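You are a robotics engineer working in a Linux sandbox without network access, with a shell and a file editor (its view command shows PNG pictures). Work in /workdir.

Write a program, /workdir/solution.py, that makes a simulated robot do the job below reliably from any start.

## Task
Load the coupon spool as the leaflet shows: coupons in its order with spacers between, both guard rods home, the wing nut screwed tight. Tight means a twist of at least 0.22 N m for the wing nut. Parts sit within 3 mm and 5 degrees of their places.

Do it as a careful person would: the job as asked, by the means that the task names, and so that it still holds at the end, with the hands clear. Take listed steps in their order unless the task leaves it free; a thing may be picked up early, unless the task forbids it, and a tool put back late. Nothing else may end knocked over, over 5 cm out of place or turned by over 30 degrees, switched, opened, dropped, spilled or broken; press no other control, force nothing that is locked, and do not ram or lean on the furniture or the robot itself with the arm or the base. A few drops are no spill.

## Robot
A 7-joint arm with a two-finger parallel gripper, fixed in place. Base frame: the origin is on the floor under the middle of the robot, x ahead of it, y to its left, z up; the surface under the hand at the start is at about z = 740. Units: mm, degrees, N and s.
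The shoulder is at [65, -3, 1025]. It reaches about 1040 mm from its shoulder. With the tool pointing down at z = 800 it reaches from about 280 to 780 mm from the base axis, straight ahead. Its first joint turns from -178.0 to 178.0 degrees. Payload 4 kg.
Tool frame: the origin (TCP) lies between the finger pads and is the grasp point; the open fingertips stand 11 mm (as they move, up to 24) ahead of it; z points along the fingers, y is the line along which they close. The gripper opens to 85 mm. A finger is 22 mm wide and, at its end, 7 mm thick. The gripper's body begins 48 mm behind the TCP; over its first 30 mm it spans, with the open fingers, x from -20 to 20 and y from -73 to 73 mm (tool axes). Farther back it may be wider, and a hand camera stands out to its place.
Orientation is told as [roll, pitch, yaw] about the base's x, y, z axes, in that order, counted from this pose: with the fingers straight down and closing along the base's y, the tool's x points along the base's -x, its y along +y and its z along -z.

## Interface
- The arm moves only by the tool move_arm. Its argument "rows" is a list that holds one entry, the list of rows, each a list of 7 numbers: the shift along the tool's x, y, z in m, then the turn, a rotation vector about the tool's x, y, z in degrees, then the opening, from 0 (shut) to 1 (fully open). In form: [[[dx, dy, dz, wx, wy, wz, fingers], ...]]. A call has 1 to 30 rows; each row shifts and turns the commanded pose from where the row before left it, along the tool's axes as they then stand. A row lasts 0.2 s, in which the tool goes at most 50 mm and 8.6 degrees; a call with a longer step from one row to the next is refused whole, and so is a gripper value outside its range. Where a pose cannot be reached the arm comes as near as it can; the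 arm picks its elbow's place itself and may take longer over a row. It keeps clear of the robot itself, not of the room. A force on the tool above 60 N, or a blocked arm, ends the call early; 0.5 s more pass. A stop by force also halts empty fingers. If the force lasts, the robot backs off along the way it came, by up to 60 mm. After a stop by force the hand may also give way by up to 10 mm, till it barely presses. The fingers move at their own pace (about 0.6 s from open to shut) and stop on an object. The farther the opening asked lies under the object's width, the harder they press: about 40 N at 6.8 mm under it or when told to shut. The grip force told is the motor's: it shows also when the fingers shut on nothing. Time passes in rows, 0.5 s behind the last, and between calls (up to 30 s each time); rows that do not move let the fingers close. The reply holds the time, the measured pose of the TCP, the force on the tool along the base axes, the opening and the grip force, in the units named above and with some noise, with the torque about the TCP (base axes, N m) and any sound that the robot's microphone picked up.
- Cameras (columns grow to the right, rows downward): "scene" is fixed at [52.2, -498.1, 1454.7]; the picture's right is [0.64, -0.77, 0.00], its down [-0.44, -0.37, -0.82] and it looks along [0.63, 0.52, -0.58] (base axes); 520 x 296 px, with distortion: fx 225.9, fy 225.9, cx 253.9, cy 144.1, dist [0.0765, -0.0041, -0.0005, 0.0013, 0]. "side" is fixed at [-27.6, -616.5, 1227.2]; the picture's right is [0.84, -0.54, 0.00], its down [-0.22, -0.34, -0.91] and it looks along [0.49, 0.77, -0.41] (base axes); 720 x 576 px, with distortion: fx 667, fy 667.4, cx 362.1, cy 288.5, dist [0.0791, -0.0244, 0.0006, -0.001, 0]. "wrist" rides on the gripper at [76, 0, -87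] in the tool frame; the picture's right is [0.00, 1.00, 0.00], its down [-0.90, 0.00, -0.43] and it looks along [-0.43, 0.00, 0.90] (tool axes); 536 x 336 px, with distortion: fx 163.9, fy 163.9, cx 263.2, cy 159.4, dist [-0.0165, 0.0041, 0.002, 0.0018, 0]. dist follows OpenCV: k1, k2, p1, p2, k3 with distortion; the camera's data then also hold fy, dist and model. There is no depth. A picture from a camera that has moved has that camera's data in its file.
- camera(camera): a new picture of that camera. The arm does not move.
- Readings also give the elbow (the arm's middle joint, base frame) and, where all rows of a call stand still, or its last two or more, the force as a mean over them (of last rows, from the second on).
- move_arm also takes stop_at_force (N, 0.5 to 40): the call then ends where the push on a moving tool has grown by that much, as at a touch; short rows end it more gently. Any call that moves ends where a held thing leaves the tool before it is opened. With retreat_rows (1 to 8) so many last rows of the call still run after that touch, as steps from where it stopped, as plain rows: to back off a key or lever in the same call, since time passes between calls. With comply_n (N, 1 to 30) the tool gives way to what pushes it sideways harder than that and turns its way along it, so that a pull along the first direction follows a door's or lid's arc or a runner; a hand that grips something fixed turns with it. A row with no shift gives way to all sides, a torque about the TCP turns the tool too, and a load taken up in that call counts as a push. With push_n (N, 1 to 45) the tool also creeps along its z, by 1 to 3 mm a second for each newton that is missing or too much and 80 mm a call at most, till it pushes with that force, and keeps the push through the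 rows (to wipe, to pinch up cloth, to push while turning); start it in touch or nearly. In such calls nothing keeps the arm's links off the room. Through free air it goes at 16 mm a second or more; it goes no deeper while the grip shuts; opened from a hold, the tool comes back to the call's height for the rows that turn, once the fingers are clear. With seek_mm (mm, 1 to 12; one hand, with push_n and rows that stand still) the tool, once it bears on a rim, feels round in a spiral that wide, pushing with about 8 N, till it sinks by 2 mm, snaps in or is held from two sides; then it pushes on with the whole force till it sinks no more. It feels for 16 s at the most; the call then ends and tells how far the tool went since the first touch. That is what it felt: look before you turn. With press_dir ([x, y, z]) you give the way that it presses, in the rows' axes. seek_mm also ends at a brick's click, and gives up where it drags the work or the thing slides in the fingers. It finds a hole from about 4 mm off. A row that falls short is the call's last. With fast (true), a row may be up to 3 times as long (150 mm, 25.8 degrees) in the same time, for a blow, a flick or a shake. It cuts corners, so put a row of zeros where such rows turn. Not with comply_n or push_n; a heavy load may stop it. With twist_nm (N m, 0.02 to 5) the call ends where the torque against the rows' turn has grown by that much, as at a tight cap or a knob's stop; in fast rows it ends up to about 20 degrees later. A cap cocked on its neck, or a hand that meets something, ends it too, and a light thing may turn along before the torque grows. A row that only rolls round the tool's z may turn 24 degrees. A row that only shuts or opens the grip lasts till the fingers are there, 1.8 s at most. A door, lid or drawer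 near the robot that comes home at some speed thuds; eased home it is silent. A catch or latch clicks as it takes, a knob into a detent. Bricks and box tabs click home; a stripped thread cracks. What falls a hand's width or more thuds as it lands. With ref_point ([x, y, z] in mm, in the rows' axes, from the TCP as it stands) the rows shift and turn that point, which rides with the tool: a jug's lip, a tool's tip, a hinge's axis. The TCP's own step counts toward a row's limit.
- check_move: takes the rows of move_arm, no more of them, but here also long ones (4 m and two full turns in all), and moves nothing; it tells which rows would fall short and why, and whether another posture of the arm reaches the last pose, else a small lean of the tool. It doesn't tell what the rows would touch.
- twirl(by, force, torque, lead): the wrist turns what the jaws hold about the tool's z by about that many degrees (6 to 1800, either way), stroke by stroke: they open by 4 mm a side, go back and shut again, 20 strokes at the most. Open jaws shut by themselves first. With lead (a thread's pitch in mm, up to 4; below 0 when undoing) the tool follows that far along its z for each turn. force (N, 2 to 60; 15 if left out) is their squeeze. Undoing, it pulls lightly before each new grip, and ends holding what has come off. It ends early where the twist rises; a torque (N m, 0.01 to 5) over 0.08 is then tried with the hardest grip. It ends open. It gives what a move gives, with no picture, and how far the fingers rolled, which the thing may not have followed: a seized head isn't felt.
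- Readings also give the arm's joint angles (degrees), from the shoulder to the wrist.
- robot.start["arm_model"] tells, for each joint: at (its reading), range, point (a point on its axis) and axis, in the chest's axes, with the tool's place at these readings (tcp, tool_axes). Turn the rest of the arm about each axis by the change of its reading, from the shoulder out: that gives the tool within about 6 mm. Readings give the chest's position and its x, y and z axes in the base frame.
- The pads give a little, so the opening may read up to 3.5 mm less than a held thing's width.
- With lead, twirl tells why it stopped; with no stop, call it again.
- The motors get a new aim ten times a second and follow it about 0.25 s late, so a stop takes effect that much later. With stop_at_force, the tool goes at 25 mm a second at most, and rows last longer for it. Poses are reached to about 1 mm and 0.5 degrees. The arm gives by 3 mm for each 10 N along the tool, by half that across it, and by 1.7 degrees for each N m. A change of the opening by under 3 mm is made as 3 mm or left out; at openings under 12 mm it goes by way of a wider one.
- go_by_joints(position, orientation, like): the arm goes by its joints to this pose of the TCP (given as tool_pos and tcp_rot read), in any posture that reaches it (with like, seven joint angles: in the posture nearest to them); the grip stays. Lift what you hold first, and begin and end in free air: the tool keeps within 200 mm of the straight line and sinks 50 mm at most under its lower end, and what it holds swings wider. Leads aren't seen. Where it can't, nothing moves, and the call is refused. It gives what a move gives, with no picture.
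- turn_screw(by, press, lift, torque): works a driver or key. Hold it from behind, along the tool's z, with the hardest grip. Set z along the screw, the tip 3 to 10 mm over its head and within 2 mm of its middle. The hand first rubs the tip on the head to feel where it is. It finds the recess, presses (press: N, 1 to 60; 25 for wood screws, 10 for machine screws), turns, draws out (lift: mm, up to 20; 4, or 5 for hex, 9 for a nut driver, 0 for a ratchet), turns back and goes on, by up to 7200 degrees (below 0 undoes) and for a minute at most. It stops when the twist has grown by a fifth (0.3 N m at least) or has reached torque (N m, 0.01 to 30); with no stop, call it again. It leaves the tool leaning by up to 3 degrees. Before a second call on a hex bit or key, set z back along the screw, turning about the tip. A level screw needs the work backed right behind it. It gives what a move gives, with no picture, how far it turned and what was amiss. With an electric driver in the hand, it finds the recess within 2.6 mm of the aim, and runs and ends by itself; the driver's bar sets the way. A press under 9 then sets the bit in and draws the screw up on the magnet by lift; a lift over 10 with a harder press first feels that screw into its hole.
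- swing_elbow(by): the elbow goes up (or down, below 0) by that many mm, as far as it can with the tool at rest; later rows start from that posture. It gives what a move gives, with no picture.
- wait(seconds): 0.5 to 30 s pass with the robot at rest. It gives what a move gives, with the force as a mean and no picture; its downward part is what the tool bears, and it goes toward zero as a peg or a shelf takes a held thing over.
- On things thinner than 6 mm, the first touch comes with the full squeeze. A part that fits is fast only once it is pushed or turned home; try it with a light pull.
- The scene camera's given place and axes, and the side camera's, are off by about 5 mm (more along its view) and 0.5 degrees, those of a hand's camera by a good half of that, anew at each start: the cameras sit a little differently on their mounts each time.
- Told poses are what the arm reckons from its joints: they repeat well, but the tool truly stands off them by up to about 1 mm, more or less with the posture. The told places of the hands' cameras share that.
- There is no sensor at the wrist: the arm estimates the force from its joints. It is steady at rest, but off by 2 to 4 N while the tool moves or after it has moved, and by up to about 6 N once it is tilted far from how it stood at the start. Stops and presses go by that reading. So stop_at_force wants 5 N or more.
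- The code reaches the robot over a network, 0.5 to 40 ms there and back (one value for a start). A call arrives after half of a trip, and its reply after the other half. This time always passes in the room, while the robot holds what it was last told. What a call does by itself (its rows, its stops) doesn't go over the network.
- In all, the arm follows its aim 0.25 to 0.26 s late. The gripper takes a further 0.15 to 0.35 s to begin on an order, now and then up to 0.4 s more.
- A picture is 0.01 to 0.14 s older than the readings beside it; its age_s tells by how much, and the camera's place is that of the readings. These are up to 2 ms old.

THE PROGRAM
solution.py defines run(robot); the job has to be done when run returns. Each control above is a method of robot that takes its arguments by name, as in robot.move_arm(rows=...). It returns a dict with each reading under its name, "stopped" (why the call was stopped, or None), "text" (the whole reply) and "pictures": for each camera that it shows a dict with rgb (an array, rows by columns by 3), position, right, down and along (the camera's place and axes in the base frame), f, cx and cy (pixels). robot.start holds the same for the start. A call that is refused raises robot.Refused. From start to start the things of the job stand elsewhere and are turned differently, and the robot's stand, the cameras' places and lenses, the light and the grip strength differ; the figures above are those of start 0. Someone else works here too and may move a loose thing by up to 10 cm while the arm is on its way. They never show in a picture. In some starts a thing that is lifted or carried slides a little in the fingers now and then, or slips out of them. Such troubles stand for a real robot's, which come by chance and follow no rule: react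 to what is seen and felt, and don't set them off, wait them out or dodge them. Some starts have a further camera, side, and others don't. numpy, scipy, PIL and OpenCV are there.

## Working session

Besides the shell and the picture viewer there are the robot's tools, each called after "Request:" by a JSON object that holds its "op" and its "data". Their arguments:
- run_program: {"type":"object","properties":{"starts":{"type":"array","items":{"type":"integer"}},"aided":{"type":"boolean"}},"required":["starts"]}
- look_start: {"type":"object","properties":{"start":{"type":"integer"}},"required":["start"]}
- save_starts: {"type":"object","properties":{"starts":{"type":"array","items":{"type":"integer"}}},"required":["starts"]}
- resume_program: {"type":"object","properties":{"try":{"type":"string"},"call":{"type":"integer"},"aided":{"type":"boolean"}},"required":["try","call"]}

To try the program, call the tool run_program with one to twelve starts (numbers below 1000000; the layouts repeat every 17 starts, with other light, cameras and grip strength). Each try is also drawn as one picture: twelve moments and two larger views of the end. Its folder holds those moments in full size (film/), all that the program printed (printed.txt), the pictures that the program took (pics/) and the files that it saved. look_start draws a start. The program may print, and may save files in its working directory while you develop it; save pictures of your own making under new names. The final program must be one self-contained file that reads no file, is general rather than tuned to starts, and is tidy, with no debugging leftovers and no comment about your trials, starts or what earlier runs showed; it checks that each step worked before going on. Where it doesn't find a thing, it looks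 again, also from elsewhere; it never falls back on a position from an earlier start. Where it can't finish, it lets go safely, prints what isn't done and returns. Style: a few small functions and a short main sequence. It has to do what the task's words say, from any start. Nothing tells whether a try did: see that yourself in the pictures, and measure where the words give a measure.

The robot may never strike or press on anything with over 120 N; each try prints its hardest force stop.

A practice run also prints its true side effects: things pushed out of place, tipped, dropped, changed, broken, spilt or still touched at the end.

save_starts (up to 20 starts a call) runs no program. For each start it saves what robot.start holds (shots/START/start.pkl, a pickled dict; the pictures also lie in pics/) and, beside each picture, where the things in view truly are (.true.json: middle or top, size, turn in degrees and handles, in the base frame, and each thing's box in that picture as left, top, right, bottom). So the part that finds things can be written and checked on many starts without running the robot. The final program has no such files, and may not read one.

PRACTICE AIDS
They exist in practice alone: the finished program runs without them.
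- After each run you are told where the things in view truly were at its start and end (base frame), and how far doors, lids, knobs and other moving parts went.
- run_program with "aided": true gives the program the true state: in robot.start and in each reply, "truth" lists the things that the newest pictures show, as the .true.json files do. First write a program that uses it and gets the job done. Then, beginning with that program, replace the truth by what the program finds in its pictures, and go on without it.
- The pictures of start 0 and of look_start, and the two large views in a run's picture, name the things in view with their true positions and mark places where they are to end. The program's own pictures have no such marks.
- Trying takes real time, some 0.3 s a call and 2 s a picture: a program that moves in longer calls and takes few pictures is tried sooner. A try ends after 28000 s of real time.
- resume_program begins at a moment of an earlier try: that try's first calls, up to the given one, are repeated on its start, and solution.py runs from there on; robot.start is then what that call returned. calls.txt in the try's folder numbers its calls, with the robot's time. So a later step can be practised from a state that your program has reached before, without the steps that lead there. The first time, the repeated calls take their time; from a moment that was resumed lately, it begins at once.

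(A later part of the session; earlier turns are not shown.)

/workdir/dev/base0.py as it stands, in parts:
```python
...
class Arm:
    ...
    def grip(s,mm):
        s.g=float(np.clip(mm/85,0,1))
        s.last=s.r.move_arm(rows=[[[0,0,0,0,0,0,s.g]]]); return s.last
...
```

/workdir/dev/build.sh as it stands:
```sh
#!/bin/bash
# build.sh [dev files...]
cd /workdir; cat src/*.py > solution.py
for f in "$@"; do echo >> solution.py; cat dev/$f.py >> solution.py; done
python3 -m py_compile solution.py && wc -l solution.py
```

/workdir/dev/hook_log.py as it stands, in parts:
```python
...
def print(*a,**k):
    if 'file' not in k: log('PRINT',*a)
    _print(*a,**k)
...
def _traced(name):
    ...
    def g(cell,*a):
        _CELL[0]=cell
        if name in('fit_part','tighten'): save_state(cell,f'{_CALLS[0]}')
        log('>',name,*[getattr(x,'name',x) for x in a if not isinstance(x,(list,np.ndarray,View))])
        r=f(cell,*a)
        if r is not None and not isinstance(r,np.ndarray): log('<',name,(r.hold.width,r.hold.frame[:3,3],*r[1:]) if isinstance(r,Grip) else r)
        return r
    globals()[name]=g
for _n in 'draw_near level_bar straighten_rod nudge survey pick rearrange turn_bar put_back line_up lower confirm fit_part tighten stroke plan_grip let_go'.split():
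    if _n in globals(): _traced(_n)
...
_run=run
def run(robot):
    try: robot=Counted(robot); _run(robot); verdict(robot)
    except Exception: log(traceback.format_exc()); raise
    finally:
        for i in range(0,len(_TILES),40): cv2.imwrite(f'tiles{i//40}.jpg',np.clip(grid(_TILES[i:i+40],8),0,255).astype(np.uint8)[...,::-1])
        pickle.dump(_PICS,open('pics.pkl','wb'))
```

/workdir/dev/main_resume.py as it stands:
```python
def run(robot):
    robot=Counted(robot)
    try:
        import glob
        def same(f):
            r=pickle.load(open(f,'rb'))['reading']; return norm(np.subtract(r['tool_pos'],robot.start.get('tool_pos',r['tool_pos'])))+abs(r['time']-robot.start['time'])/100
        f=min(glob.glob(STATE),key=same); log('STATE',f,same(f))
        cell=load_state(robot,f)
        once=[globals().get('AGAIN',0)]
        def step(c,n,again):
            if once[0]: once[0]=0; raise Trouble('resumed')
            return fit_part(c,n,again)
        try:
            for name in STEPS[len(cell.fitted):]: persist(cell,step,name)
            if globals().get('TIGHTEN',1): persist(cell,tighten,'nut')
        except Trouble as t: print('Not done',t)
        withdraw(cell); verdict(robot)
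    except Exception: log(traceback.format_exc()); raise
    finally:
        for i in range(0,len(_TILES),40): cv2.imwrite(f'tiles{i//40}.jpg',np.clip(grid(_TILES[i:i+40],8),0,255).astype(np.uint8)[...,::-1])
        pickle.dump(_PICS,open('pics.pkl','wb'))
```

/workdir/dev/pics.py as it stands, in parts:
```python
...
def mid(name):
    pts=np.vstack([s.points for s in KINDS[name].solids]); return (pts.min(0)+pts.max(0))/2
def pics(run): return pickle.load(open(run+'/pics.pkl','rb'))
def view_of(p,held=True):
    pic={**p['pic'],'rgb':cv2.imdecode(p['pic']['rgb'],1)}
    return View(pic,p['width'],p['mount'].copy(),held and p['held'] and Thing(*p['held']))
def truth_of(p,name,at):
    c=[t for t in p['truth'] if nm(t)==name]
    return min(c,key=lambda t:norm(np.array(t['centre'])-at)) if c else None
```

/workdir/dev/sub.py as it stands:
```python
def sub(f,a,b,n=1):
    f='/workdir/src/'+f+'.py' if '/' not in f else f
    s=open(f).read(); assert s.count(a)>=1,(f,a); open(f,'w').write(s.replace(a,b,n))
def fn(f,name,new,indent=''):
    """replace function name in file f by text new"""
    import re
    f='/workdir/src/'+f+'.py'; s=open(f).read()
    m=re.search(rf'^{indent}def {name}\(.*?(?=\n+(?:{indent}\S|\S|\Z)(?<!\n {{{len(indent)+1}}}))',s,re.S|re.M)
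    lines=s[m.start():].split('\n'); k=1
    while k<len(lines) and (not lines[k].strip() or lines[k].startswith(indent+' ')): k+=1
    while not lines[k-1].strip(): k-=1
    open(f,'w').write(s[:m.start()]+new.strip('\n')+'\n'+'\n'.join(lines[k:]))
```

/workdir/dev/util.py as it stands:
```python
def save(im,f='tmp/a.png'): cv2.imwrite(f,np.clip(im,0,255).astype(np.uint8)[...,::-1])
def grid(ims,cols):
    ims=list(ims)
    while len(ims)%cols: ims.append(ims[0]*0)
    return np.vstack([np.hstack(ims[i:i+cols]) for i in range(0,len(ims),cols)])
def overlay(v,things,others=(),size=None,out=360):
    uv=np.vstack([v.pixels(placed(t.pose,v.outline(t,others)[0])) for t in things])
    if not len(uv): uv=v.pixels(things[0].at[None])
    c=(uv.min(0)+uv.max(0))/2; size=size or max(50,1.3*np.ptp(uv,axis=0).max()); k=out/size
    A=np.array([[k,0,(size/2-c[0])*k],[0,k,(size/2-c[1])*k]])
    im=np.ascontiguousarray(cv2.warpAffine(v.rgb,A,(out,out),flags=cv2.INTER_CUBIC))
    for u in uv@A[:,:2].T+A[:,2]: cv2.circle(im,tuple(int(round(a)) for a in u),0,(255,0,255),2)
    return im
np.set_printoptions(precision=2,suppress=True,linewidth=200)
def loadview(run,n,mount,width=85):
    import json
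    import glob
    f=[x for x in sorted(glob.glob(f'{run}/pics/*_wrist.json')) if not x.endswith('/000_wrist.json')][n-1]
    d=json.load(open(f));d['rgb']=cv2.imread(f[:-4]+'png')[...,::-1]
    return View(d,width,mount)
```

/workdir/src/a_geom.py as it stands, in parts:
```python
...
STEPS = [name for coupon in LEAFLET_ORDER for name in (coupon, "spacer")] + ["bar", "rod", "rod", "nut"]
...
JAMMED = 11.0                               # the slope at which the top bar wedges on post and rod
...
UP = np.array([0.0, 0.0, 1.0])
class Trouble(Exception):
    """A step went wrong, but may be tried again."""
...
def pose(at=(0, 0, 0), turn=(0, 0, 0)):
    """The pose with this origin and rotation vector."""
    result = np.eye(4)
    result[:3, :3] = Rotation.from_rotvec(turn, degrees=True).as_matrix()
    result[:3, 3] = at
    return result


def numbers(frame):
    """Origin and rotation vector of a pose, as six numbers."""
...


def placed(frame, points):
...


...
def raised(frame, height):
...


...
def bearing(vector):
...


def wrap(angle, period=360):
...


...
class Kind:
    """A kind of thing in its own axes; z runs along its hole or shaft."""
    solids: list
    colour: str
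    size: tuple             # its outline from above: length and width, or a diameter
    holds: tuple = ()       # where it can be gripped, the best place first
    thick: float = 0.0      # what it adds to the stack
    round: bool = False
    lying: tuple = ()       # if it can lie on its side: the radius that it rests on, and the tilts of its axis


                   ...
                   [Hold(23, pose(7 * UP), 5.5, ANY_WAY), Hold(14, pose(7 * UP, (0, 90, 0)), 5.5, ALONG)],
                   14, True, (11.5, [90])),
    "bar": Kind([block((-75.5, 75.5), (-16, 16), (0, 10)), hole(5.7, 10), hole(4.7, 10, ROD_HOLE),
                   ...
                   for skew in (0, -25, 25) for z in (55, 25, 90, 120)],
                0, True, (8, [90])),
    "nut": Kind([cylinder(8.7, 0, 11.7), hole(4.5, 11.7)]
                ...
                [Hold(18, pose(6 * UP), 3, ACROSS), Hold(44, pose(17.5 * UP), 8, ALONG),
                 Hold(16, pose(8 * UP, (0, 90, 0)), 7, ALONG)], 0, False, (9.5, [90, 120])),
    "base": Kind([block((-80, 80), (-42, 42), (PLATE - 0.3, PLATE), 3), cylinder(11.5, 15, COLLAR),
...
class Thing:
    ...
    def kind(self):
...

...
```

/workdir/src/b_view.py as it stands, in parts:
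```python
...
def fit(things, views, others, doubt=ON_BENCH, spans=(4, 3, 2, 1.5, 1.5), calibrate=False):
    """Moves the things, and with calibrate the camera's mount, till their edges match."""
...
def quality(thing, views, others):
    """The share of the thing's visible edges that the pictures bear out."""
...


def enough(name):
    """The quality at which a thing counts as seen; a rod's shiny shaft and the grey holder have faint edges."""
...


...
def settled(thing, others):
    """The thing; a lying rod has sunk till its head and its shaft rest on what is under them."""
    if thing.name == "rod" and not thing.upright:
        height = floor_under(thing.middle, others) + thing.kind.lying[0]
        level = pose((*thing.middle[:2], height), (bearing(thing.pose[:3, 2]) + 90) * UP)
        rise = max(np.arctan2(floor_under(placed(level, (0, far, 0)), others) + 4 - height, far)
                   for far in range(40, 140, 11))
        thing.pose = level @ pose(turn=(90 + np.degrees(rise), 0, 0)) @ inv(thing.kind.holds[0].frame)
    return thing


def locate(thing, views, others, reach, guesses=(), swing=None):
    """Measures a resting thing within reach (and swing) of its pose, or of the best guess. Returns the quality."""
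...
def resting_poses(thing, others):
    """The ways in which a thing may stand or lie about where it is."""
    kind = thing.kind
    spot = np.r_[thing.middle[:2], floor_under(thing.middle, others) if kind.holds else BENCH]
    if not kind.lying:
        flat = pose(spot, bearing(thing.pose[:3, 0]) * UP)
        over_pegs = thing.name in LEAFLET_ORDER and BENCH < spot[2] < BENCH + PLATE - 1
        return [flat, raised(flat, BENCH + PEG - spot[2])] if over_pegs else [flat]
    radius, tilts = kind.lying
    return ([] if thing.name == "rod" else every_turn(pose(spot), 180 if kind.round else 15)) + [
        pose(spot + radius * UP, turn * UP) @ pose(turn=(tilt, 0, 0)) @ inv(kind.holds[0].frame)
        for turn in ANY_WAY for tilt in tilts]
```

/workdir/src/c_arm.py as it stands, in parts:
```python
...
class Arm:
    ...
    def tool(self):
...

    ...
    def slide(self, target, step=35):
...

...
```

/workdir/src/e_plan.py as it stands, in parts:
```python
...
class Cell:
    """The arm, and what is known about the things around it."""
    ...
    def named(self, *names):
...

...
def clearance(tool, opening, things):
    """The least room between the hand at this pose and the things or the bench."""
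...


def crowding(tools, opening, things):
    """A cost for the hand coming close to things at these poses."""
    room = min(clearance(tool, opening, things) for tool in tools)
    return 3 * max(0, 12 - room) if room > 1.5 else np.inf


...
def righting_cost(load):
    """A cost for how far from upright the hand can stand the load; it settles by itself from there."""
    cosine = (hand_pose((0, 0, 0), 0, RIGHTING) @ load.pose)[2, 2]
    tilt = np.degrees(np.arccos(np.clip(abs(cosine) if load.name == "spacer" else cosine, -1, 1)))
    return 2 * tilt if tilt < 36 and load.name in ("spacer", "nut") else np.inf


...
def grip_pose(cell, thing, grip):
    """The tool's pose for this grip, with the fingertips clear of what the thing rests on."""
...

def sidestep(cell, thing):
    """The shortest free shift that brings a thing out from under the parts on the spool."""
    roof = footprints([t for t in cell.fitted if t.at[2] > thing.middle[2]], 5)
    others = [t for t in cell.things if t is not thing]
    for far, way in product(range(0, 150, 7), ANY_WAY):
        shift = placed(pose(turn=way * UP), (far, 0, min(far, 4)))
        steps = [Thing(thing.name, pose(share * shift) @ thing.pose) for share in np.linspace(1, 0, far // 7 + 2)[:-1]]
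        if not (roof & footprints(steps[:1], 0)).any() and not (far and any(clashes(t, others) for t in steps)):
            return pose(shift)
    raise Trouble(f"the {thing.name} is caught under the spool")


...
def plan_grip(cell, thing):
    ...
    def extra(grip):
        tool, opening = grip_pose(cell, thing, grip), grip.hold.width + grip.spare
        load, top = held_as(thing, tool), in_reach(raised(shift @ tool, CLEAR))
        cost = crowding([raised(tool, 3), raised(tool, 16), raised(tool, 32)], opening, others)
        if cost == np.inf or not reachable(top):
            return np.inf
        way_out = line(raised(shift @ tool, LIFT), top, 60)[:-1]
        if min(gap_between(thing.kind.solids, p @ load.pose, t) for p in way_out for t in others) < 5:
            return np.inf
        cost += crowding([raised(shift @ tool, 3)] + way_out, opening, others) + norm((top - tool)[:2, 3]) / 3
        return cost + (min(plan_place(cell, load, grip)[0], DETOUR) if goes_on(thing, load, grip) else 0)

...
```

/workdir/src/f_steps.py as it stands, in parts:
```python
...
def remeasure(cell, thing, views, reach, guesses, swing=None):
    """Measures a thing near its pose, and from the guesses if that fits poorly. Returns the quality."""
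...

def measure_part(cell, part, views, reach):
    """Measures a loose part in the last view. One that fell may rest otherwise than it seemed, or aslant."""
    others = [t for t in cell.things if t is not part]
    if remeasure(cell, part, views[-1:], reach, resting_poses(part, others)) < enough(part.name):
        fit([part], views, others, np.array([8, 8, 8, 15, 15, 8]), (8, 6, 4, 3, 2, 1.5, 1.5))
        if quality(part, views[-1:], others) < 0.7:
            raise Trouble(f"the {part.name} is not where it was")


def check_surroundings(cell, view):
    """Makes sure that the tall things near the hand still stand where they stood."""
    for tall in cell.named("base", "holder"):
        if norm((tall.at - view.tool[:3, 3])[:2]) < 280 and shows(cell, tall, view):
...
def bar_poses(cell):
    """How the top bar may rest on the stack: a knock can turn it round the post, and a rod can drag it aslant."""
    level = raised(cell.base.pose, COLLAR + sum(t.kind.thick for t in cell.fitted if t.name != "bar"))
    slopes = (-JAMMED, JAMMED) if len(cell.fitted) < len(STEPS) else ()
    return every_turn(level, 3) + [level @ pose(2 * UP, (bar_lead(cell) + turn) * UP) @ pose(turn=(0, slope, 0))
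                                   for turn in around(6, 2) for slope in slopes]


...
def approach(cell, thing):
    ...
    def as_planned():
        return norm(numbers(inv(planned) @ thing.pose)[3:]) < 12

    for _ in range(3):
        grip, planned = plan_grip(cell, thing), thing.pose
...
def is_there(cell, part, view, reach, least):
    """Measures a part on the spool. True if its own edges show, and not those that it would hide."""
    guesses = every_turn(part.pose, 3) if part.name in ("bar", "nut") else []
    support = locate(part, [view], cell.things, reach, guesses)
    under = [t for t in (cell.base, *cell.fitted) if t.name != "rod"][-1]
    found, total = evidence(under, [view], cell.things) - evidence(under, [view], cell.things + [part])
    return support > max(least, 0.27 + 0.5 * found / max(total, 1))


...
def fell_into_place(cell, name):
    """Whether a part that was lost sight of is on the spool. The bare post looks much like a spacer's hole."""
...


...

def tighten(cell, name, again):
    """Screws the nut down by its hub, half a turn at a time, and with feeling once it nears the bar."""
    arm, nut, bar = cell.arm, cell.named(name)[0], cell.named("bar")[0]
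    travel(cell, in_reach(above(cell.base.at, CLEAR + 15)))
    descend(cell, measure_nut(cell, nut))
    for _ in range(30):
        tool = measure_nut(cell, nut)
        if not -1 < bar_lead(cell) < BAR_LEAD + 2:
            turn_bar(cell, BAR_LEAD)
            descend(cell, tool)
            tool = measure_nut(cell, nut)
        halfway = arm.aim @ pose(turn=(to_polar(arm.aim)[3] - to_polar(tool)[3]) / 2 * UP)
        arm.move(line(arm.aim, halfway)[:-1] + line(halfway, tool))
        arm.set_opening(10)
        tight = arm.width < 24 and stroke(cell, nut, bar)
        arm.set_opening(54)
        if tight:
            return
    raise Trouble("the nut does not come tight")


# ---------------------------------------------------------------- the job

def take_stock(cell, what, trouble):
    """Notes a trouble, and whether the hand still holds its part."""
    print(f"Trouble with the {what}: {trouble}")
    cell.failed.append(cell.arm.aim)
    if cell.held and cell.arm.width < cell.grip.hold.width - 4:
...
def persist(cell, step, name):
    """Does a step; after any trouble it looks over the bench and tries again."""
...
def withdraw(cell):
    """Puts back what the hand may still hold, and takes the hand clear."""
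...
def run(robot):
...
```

```bash
cd /workdir && cp -r src src_ctx8 && cat > /tmp/edit.py <<'EOF'
exec(open('/workdir/dev/sub.py').read())
# per-tilt resting heights
sub('a_geom','''    lying: tuple = ()       # if it can lie on its side: the radius that it rests on, and the tilts of its axis''',
 '''    lying: dict = None      # if it can lie on its side: for each tilt of its axis, the height of its first hold''')
sub('a_geom','14, True, (11.5, [90])),','14, True, {90: 11.5}),')
sub('a_geom','0, True, (8, [90])),','0, True, {90: 8}),')
sub('a_geom','0, False, (9.5, [90, 120])),','0, False, {90: 9, 119: 10.5}),')
sub('b_view','thing.kind.lying[0]','thing.kind.lying[90]') if 'thing.kind.lying[0]' in open('/workdir/src/b_view.py').read() else None
sub('b_view','''    radius, tilts = kind.lying
''','')
sub('b_view','''        pose(spot + radius * UP, turn * UP) @ pose(turn=(tilt, 0, 0)) @ inv(kind.holds[0].frame)
        for turn in ANY_WAY for tilt in tilts]''','''        pose(spot + height * UP, turn * UP) @ pose(turn=(tilt, 0, 0)) @ inv(kind.holds[0].frame)
        for turn in ANY_WAY for tilt, height in kind.lying.items()]''')
# righting
sub('e_plan','return 2 * tilt if tilt < 36 and','return tilt ** 2 / 10 if tilt < 42 and')
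EOF
python3 /tmp/edit.py; grep -n "lying" src/*.py; cat dev/pics.py dev/load.py
```

```text
src/a_geom.py:39:RIGHTING = 60.0                             # the hand's lean as it stands a lying part up
src/a_geom.py:182:    lying: dict = None      # if it can lie on its side: for each tilt of its axis, the height of its first hold
src/b_view.py:154:    """The thing; a lying rod has sunk till its head and its shaft rest on what is under them."""
src/b_view.py:156:        height = floor_under(thing.middle, others) + thing.kind.lying[90]
src/b_view.py:184:    if not kind.lying:
src/b_view.py:190:        for turn in ANY_WAY for tilt, height in kind.lying.items()]
src/e_plan.py:123:                  key=lambda tool: round(abs((tool @ load.pose)[2, 2] - (not load.kind.lying)), 1))
exec(open('/workdir/dev/load.py').read())
def nm(t): return t['name'].split()[0] if t['name'].endswith('coupon') else t['name'].split()[-1]
def mid(name):
    pts=np.vstack([s.points for s in KINDS[name].solids]); return (pts.min(0)+pts.max(0))/2
def pics(run): return pickle.load(open(run+'/pics.pkl','rb'))
def view_of(p,held=True):
    pic={**p['pic'],'rgb':cv2.imdecode(p['pic']['rgb'],1)}
    return View(pic,p['width'],p['mount'].copy(),held and p['held'] and Thing(*p['held']))
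def truth_of(p,name,at):
    c=[t for t in p['truth'] if nm(t)==name]
    return min(c,key=lambda t:norm(np.array(t['centre'])-at)) if c else None
import glob,pickle,json,sys,time
for f in sorted(glob.glob('/workdir/src/*.py'))+['/workdir/dev/util.py']: exec(compile(open(f).read(),f,'exec'))
```

```bash
cd /workdir && cat > dev/t.py <<'EOF'
import os; os.environ['OMP_NUM_THREADS']=os.environ['OPENBLAS_NUM_THREADS']='1'
exec(open('dev/pics.py').read())
from multiprocessing import Pool
def one(run):
    try: P=pics(run)
    except Exception: return []
    out=[]
    for a,b in zip(P,P[1:]):
        if not b['things'] or not b['truth'] or b['held']: continue
        T=[Thing(n,q.copy()) for n,q in b['things']]
        for t in T:
            if t.name in('nut','spacer','rod') and not t.upright:
                va,vb=view_of(a),view_of(b)
                if norm((t.middle-vb.tool[:3,3])[:2])<(35 if t.name!='rod' else 100) and vb.tool[2,3]<820 and norm((vb.tool-va.tool)[:2,3])<40:
                    others=[o for o in T if o is not t]; row=f"{run[5:]}:{b['call']} {t.name}"
                    for V in ([vb],[va,vb]):
                        u=Thing(t.name,t.pose.copy())
                        s=locate(u,V,others,3); tr_=Thing(t.name,t.pose.copy())
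                        bt=s<0.7 and locate(tr_,V,others,5,resting_poses(u,others))
                        if bt and bt>s+.08: u,s=tr_,bt
                        ctr=placed(u.pose,mid(t.name)); tr=truth_of(b,t.name,ctr)
                        row+=f" | q {s:.2f} e {norm((ctr-tr['centre'])[:2]):.1f} t {np.degrees(np.arccos(u.pose[2,2]))-tr['tilt']:+.0f}/{tr['tilt']}"+(f" y {wrap(bearing(u.pose[:3,0])-tr['yaw'],180):+.0f}" if t.name=='nut' else '')
                    out.append(row)
    return out
with Pool(2) as p:
    for r in p.imap(one,sorted(glob.glob('runs/03[3-9]*')+glob.glob('runs/04*'))):
        for l in r: print(l,flush=True)
EOF
timeout 560 python3 dev/t.py
```

```text
033_start76:285 nut | q 0.71 e 1.9 t +1/90 y +1 | q 0.63 e 2.8 t +2/90 y -2
033_start77:320 nut | q 0.74 e 0.8 t -0/90 y -1 | q 0.79 e 0.9 t -1/90 y +2
033_start82:333 nut | q 0.58 e 0.6 t -2/90 y +2 | q 0.66 e 0.4 t +0/90 y +4
033_start83:389 nut | q 0.51 e 2.0 t +2/90 y -0 | q 0.61 e 2.6 t +4/90 y -0
034_start69:290 rod | q 0.60 e 1.2 t +0/88 | q 0.58 e 1.1 t +0/88
034_start69:304 rod | q 0.45 e 0.4 t +0/88 | q 0.55 e 0.6 t +0/88
034_start69:376 rod | q 0.55 e 2.9 t -0/95 | q 0.54 e 1.5 t -0/95
034_start69:390 rod | q 0.39 e 0.7 t +0/88 | q 0.55 e 0.7 t +0/88
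036_start100:281 nut | q 0.60 e 0.6 t -0/90 y +1 | q 0.70 e 0.6 t +0/90 y +1
036_start93:282 nut | q 0.65 e 0.2 t +1/90 y +1 | q 0.68 e 0.6 t +2/90 y +0
036_start99:281 nut | q 0.58 e 1.0 t -2/90 y +1 | q 0.66 e 0.8 t -0/90 y +2
038_start110:284 nut | q 0.68 e 0.8 t -2/90 y +0 | q 0.70 e 0.9 t -0/90 y +1
038_start111:318 nut | q 0.73 e 0.7 t +3/90 y -3 | q 0.76 e 0.6 t +2/90 y -1
038_start116:322 nut | q 0.66 e 0.5 t +1/90 y -1 | q 0.74 e 0.6 t +0/90 y +1
038_start117:282 nut | q 0.50 e 1.8 t +4/90 y +4 | q 0.61 e 0.5 t +1/90 y +1
038_start118:343 rod | q 0.44 e 2.5 t +0/88 | q 0.61 e 2.5 t +0/88
038_start118:356 rod | q 0.48 e 1.3 t +0/88 | q 0.62 e 1.8 t +0/88
040_start127:282 nut | q 0.70 e 1.1 t +1/90 y +1 | q 0.72 e 1.3 t +2/90 y +1
040_start128:284 nut | q 0.66 e 1.8 t +2/90 y +2 | q 0.69 e 1.5 t +2/90 y +1
044_start133:322 nut | q 0.55 e 1.1 t +2/90 y -0 | q 0.63 e 0.8 t +1/90 y +2
044_start133:365 nut | q 0.64 e 2.8 t +3/119 y -0 | q 0.71 e 1.7 t -0/119 y -1
044_start133:379 nut | q 0.58 e 2.5 t +2/119 y -3 | q 0.70 e 0.3 t -4/119 y +1
044_start133:393 nut | q 0.65 e 3.7 t +4/119 y -2 | q 0.62 e 0.5 t -4/119 y -0
044_start133:435 nut | q 0.60 e 3.6 t +3/119 y +2 | q 0.69 e 1.0 t -4/119 y -1
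044_start133:449 nut | q 0.72 e 4.1 t +5/119 y -1 | q 0.66 e 1.7 t -1/119 y +0
044_start133:461 nut | q 0.49 e 1.3 t -22/119 y -2 | q 0.55 e 1.9 t -23/119 y +0
044_start133:465 nut | q 0.65 e 5.2 t +9/119 y -4 | q 0.65 e 2.2 t +3/119 y -2
044_start133:506 nut | q 0.65 e 2.7 t +2/119 y -4 | q 0.69 e 1.9 t +1/119 y -4
044_start133:548 nut | q 0.66 e 2.2 t +3/119 y -9 | q 0.71 e 1.3 t +0/119 y -7
044_start133:593 nut | q 0.60 e 4.6 t +5/119 y +5 | q 0.72 e 2.3 t +2/119 y +0
```

```bash
cd /workdir && cat > /tmp/edit.py <<'EOF'
exec(open('/workdir/dev/sub.py').read())
fn('f_steps','measure_part','''
def measure_part(cell, part, views, reach):
    """Measures a loose part; a standing one shows best in the last view alone.

    One that fell may rest otherwise than it seemed, or aslant.
    """
    others, telling = [t for t in cell.things if t is not part], views[-1:] if part.upright else views
    if remeasure(cell, part, telling, reach, resting_poses(part, others)) < enough(part.name):
        fit([part], views, others, np.array([8, 8, 8, 15, 15, 8]), (8, 6, 4, 3, 2, 1.5, 1.5))
        if quality(part, views[-1:], others) < 0.7:
            raise Trouble(f"the {part.name} is not where it was")
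''')
fn('e_plan','crowding','''
def crowding(tools, opening, things, least=1.5):
    """A cost for the hand coming close to things at these poses."""
    room = min(clearance(tool, opening, things) for tool in tools)
    return 3 * max(0, 12 - room) if room > least else np.inf
''')
sub('e_plan','''def sidestep(cell, thing):''','''def way_down(tool):
    return [raised(tool, height) for height in (3, 16, 32, 65, 100)]


def sidestep(cell, thing):''')
sub('e_plan','crowding([raised(tool, 3), raised(tool, 16), raised(tool, 32)], opening, others)','crowding(way_down(tool), opening, others)')
sub('f_steps','''        return norm(numbers(inv(planned) @ thing.pose)[3:]) < 12

''','''        tools, others = way_down(grip_pose(cell, thing, grip)), [t for t in cell.things if t is not thing]
        return (norm(numbers(inv(planned) @ thing.pose)[3:]) < 12
                and crowding(tools, grip.hold.width + grip.spare, others, 0.5) < np.inf)

''')
EOF
python3 /tmp/edit.py; python3 dev/test_plan.py; cat dev/test_plan2.py dev/test_plan3.py
```

```text
0: spa L-8/-8 s1/-5 | spa L0/0 s-146/-5 room4 | spa L-8/-8 s-1/-5 | spa L-8/-8 s-0/-5 | bar L0/0 s84/70 | nutH L-8/-8 s-88/-5 W 20s
1: sca L8/8 s-2/-4 pull17 | alu L0/-0 s-7/-3 pull10 | bar L0/-0 s-83/12 | rod L16/16 s-4/-2 pull39 | rod L16/16 s2/-5 pull37 | nutH L0/-0 s-98/-3 W 11s
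2: sca L8/8 s1/-1 pull21 | alu L0/0 s-4/-1 pull2 | bar L0/0 s87/-16 | rod L8/8 s0/0 pull24 | rod L8/8 s6/-3 pull43 14s
3: spa L8/8 s-97/-8 | rod L0/0 s2/7 pull39 13s
4: sca L0/-0 s-4/4 pull11 | rod L0/0 s-6/6 pull58 | rod L16/16 s-3/3 | nut L0/-0 s-19/4 pull26 17s
5: bar L0/-0 s68/81 | rod L8/8 s0/-4 pull55 | rod L16/16 s6/0 pull38 10s
6: sca L0/0 s6/-2 pull12 | spa L-8/-8 s-16/-2 | spa L-8/-8 s5/-2 | spa L-8/-8 s-1/-2 | nut L8/8 s-3/-2 13s
7: sca L16/16 s1/2 pull31 | coa L8/8 s6/2 pull17 | alu L8/8 s-2/2 | bar L0/0 s-57/2 | rod L0/0 s-3/2 pull47 | rod L16/16 s4/2 24s
8: sca L0/0 s-6/-2 pull3 | bar L0/-0 s70/-62 | rod L8/8 s-2/3 pull21 | rod L8/8 s1/8 pull50 | nutH L-24 s-154/100 j[68 67] t2 16s
9: bar L0/-0 s66/12 | rod L8/8 s3/-2 pull27 | rod L16/16 s7/-5 | nutH L0 s52/-75 j[-70  63] t52 13s
10: rod L0/0 s2/1 pull12 | rod L0/0 s-7/-3 pull2 | nutH L-8/-8 s-86/-1 W 9s
11: bar L0/-0 s82/55 | nutH L-8/-8 s-59/-4 W 9s
12: sca L8/8 s6/-2 pull34 | alu L0/-0 s2/-2 pull16 | bar L0/-0 s87/-17 | rod L16/16 s4/-0 | rod L0/0 s-7/-3 pull62 18s
13: spa L-8/-8 s-4/-4 | barH L8/8 s-110/-56 | rod L0/0 s5/0 pull12 | rod L0/0 s-5/4 pull5 12s
14: sca L0/-0 s2/-5 pull29 | bar L0/0 s65/70 | rod L8/8 s-2/1 pull45 | rod L8/8 s3/5 pull45 | nutH L-24 s60/100 j[68 67] t4 15s
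15: sca L8/8 s8/7 | rod L8/8 s-2/-7 pull44 | rod L8/8 s3/5 pull29 | nutH L-8 s96/100 j[68 67] t24 14s
16: sca L8/8 s-1/-4 pull28 | coa L0/0 s4/-3 pull1 | bar L0/0 s-31/57 | rod L0/0 s-0/1 pull8 | rod L16/16 s4/8 18s
exec(open('dev/test_plan.py').read().split("if __name__")[0])
def rnd(a):
    name,seed=a; rng=np.random.default_rng(seed); cell=layout(seed%17)
    for n in STEPS:
        c=[t for t in cell.loose if t.name==n]; t=min(c,key=lambda t:norm(t.at-SHOULDER))
        if n==name: break
        advance(cell,t)
    others=[o for o in cell.things if o is not t]
    while True:
        s=rng.uniform(); at=t.at*s+cell.base.at*(1-s)+rng.normal(size=3)*50; t.pose=pose((*at[:2],BENCH)); t.pose=resting_poses(t,others)[-1-rng.integers(24)]
        if min(gap_between(t.kind.solids,t.pose,o) for o in others)>15: break
    t0=time.time(); return f'{describe(cell,t)} {time.time()-t0:.0f}s'
with Pool(2) as p:
    for n in sys.argv[1:]: print(' | '.join(p.map(rnd,[(n,s) for s in range(17)])))
exec(open('dev/test_plan.py').read().split("if __name__")[0])
def scene(name,seed):
    rng=np.random.default_rng(seed); cell=layout(seed%17)
    k=rng.choice([i for i,n in enumerate(STEPS) if n==name or name=='coupon' and n in LEAFLET_ORDER])
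    for i,n in enumerate(STEPS):
        c=[t for t in cell.loose if t.name==n]; t=min(c,key=lambda t:norm(t.at-cell.base.at))
        if i==k: break
        advance(cell,t)
    others=[o for o in cell.things if o is not t]
    while True:
        at=cell.base.at+rng.normal(size=3)*55; t.pose=pose((*at[:2],BENCH),rng.uniform(0,360)*UP)
        P=[p for p in resting_poses(t,others) if p[2,3]!=BENCH+PEG and (name!='rod' or 0<p[2,2]<.1)]
        t.pose=P[0] if name=='spacer' and rng.uniform()<.6 else P[rng.integers(len(P))]
        if min(gap_between(t.kind.solids,raised(t.pose,1),o) for o in others)>0.3 and all(floor_under(p,others)<p[2]+2 for p in points_of(t.kind.solids,t.pose)[::5]): break
    return cell,t
def rnd(a):
    cell,t=scene(*a); q=placed(inv(cell.base.pose),t.middle).round().astype(int); L='' if t.upright else 'L'
    t0=time.time(); d=describe(cell,t); 
    import re; d=re.sub(r' [sjt]\S+| pull\d+| room\d+|@.*','',d)
    return f'{a[1]}@{q[0]},{q[1]}{L} {d} {time.time()-t0:.0f}s'
if __name__=='__main__':
  with Pool(2) as p:
    for n in sys.argv[1:]: print(n,' | '.join(p.map(rnd,[(n,s) for s in range(24)],1)),flush=True)
```

```bash
cd /workdir && cat > /tmp/edit.py <<'EOF'
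exec(open('/workdir/dev/sub.py').read())
sub('f_steps','''    slopes = (-JAMMED, JAMMED) if len(cell.fitted) < len(STEPS) else ()''','''    slopes = () if any(t.name == "nut" for t in cell.fitted) else (-JAMMED, JAMMED)''')
sub('f_steps','''if t.name != "rod"][-1]''','''if t.name not in ("rod", "nut")][-1]''')
sub('f_steps','def tighten(cell, name, again):','def tighten(cell, *_):')
sub('f_steps','cell.named(name)[0], cell.named("bar")[0]','cell.named("nut")[0], cell.named("bar")[0]')
sub('f_steps','''        if tight:
            return
    raise Trouble("the nut does not come tight")
''','''        if tight:
            return arm.slide(raised(arm.aim, 30), 15)
    raise Trouble("the nut does not come tight")


def check_rods(cell, *_):
    """Looks once more that both rods are home: the top bar can drag them out of the base as it turns."""
    cell.fitted = {thing: place for thing, place in cell.fitted.items() if thing.name != "rod"}
    if not all(fell_into_place(cell, "rod") for _ in range(2)):
        raise Trouble("a rod is not home")
''')
fn('f_steps','run','''
def run(robot):
    cell = Cell(robot)
    jobs = [(fit_part, name) for name in STEPS] + [(tighten, "tightening"), (check_rods, "rod check")]
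    try:
        while jobs:
            persist(cell, *jobs[0])
            del jobs[0]
        print("The spool is loaded and its nut is tight.")
    except Trouble as trouble:
        print(f"Not done: {', '.join(name for _, name in jobs)}; {trouble}.")
    withdraw(cell)
''')
sub('/workdir/dev/hook_log.py',"'draw_near level_bar","'check_rods level_bar")
sub('/workdir/dev/hook_log.py',"if name in('fit_part','tighten')","if name in('fit_part','tighten','check_rods')")
sub('/workdir/dev/main_resume.py',"if globals().get('TIGHTEN',1): persist(cell,tighten,'nut')","if globals().get('TIGHTEN',1): persist(cell,tighten,'tightening'); persist(cell,check_rods,'rod check')")
EOF
python3 /tmp/edit.py; timeout 500 python3 dev/test_plan2.py nut spacer; dev/build.sh hook_log
```

```text
nutH L-24 s79/-105 j[-60  74] t2 4s | nutH L-16 s122/93 j[70 67] t10 1s | nutH L8 s1/65 j[-21  45] tinf -> nutH L-24 s-87/104 j[65 68] t6 5s | nutH L-8 s11/67 j[-47  42] tinf -> nutH L-24 s-66/119 j[52 74] t6 6s | nutH L8 s-2/-112 j[-55  69] tinf -> nutH L0 s77/93 j[64 46] tinf -> nutH L-24 s-7/-104 j[-65  68] t21 5s | nutH L8 s59/98 j[63 75] t72 2s | nutH L-8 s-67/-60 j[52 35] tinf -> nutH L-24 s60/126 j[45 80] t6 6s | nutH L-24 s-144/-110 j[-60  70] t2 4s | nutH L-8 s-159/8 j[ 0 27] tinf -> nutH L-24 s-64/100 j[68 67] t2 7s | nutH L-8 s120/-75 j[-70  63] t24 1s | nutH L-8 s-88/67 j[-14  32] tinf -> nutH L-24 s-88/114 j[56 73] t2 7s | nutH L-8 s-44/115 j[-25  18] tinf -> nutH L-24 s-45/-98 j[-64  73] t2 11s | nutH L-8 s-95/-68 j[12 37] tinf -> nutH L-24 s89/100 j[68 67] t2 7s | nutH L-40 s-74/123 j[48 77] t18 3s | nutH L0 s-7/69 j[-35  41] tinf -> nutH L-24 s-74/100 j[68 67] t6 4s | nutH L-40 s136/100 j[68 67] t18 1s | nutH L0 s29/-72 j[34 44] tinf -> nutH L-24 s74/108 j[62 70] t6 5s
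spa L-8 s39/-105 j[-60  74] t24 6s | spa L-24 s-24/107 j[62 70] t2 5s | spa L-24 s93/-107 j[-62  69] t2 5s | spa L-24 s9/-101 j[-60  80] t2 5s | spa L-24 s53/-133 j[-39  88] t2 5s | spa L-24 s38/-70 j[-76  57] t2 5s | spa L-24 s-22/141 j[33 88] t2 6s | spa L-24 s8/-54 j[-97  45] t2 5s | spa L-24 s-8/99 j[65 70] t2 5s | spa L-24 s10/-75 j[-70  63] t2 5s | spa L-24 s-33/97 j[60 82] t2 4s | spa L-16 s-11/-98 j[-64  73] t10 4s | spa L-8 s107/77 j[67 66] t24 7s | spa L-40 s25/110 j[56 79] t5 4s | spa L-24 s-52/141 j[33 88] t2 5s | spa L-24 s66/142 j[32 92] t2 5s | spa L-8 s74/130 j[41 93] t24 7s
1538 solution.py
```

```bash
cd /workdir && cat > dev/st.py <<'EOF'
SPAN=(100,300); SEED=1; HAZARD={n:0 for n in STEPS}|{'nut':1}
EOF
dev/build.sh hook_log st hook_drop
```

```text
1568 solution.py
```

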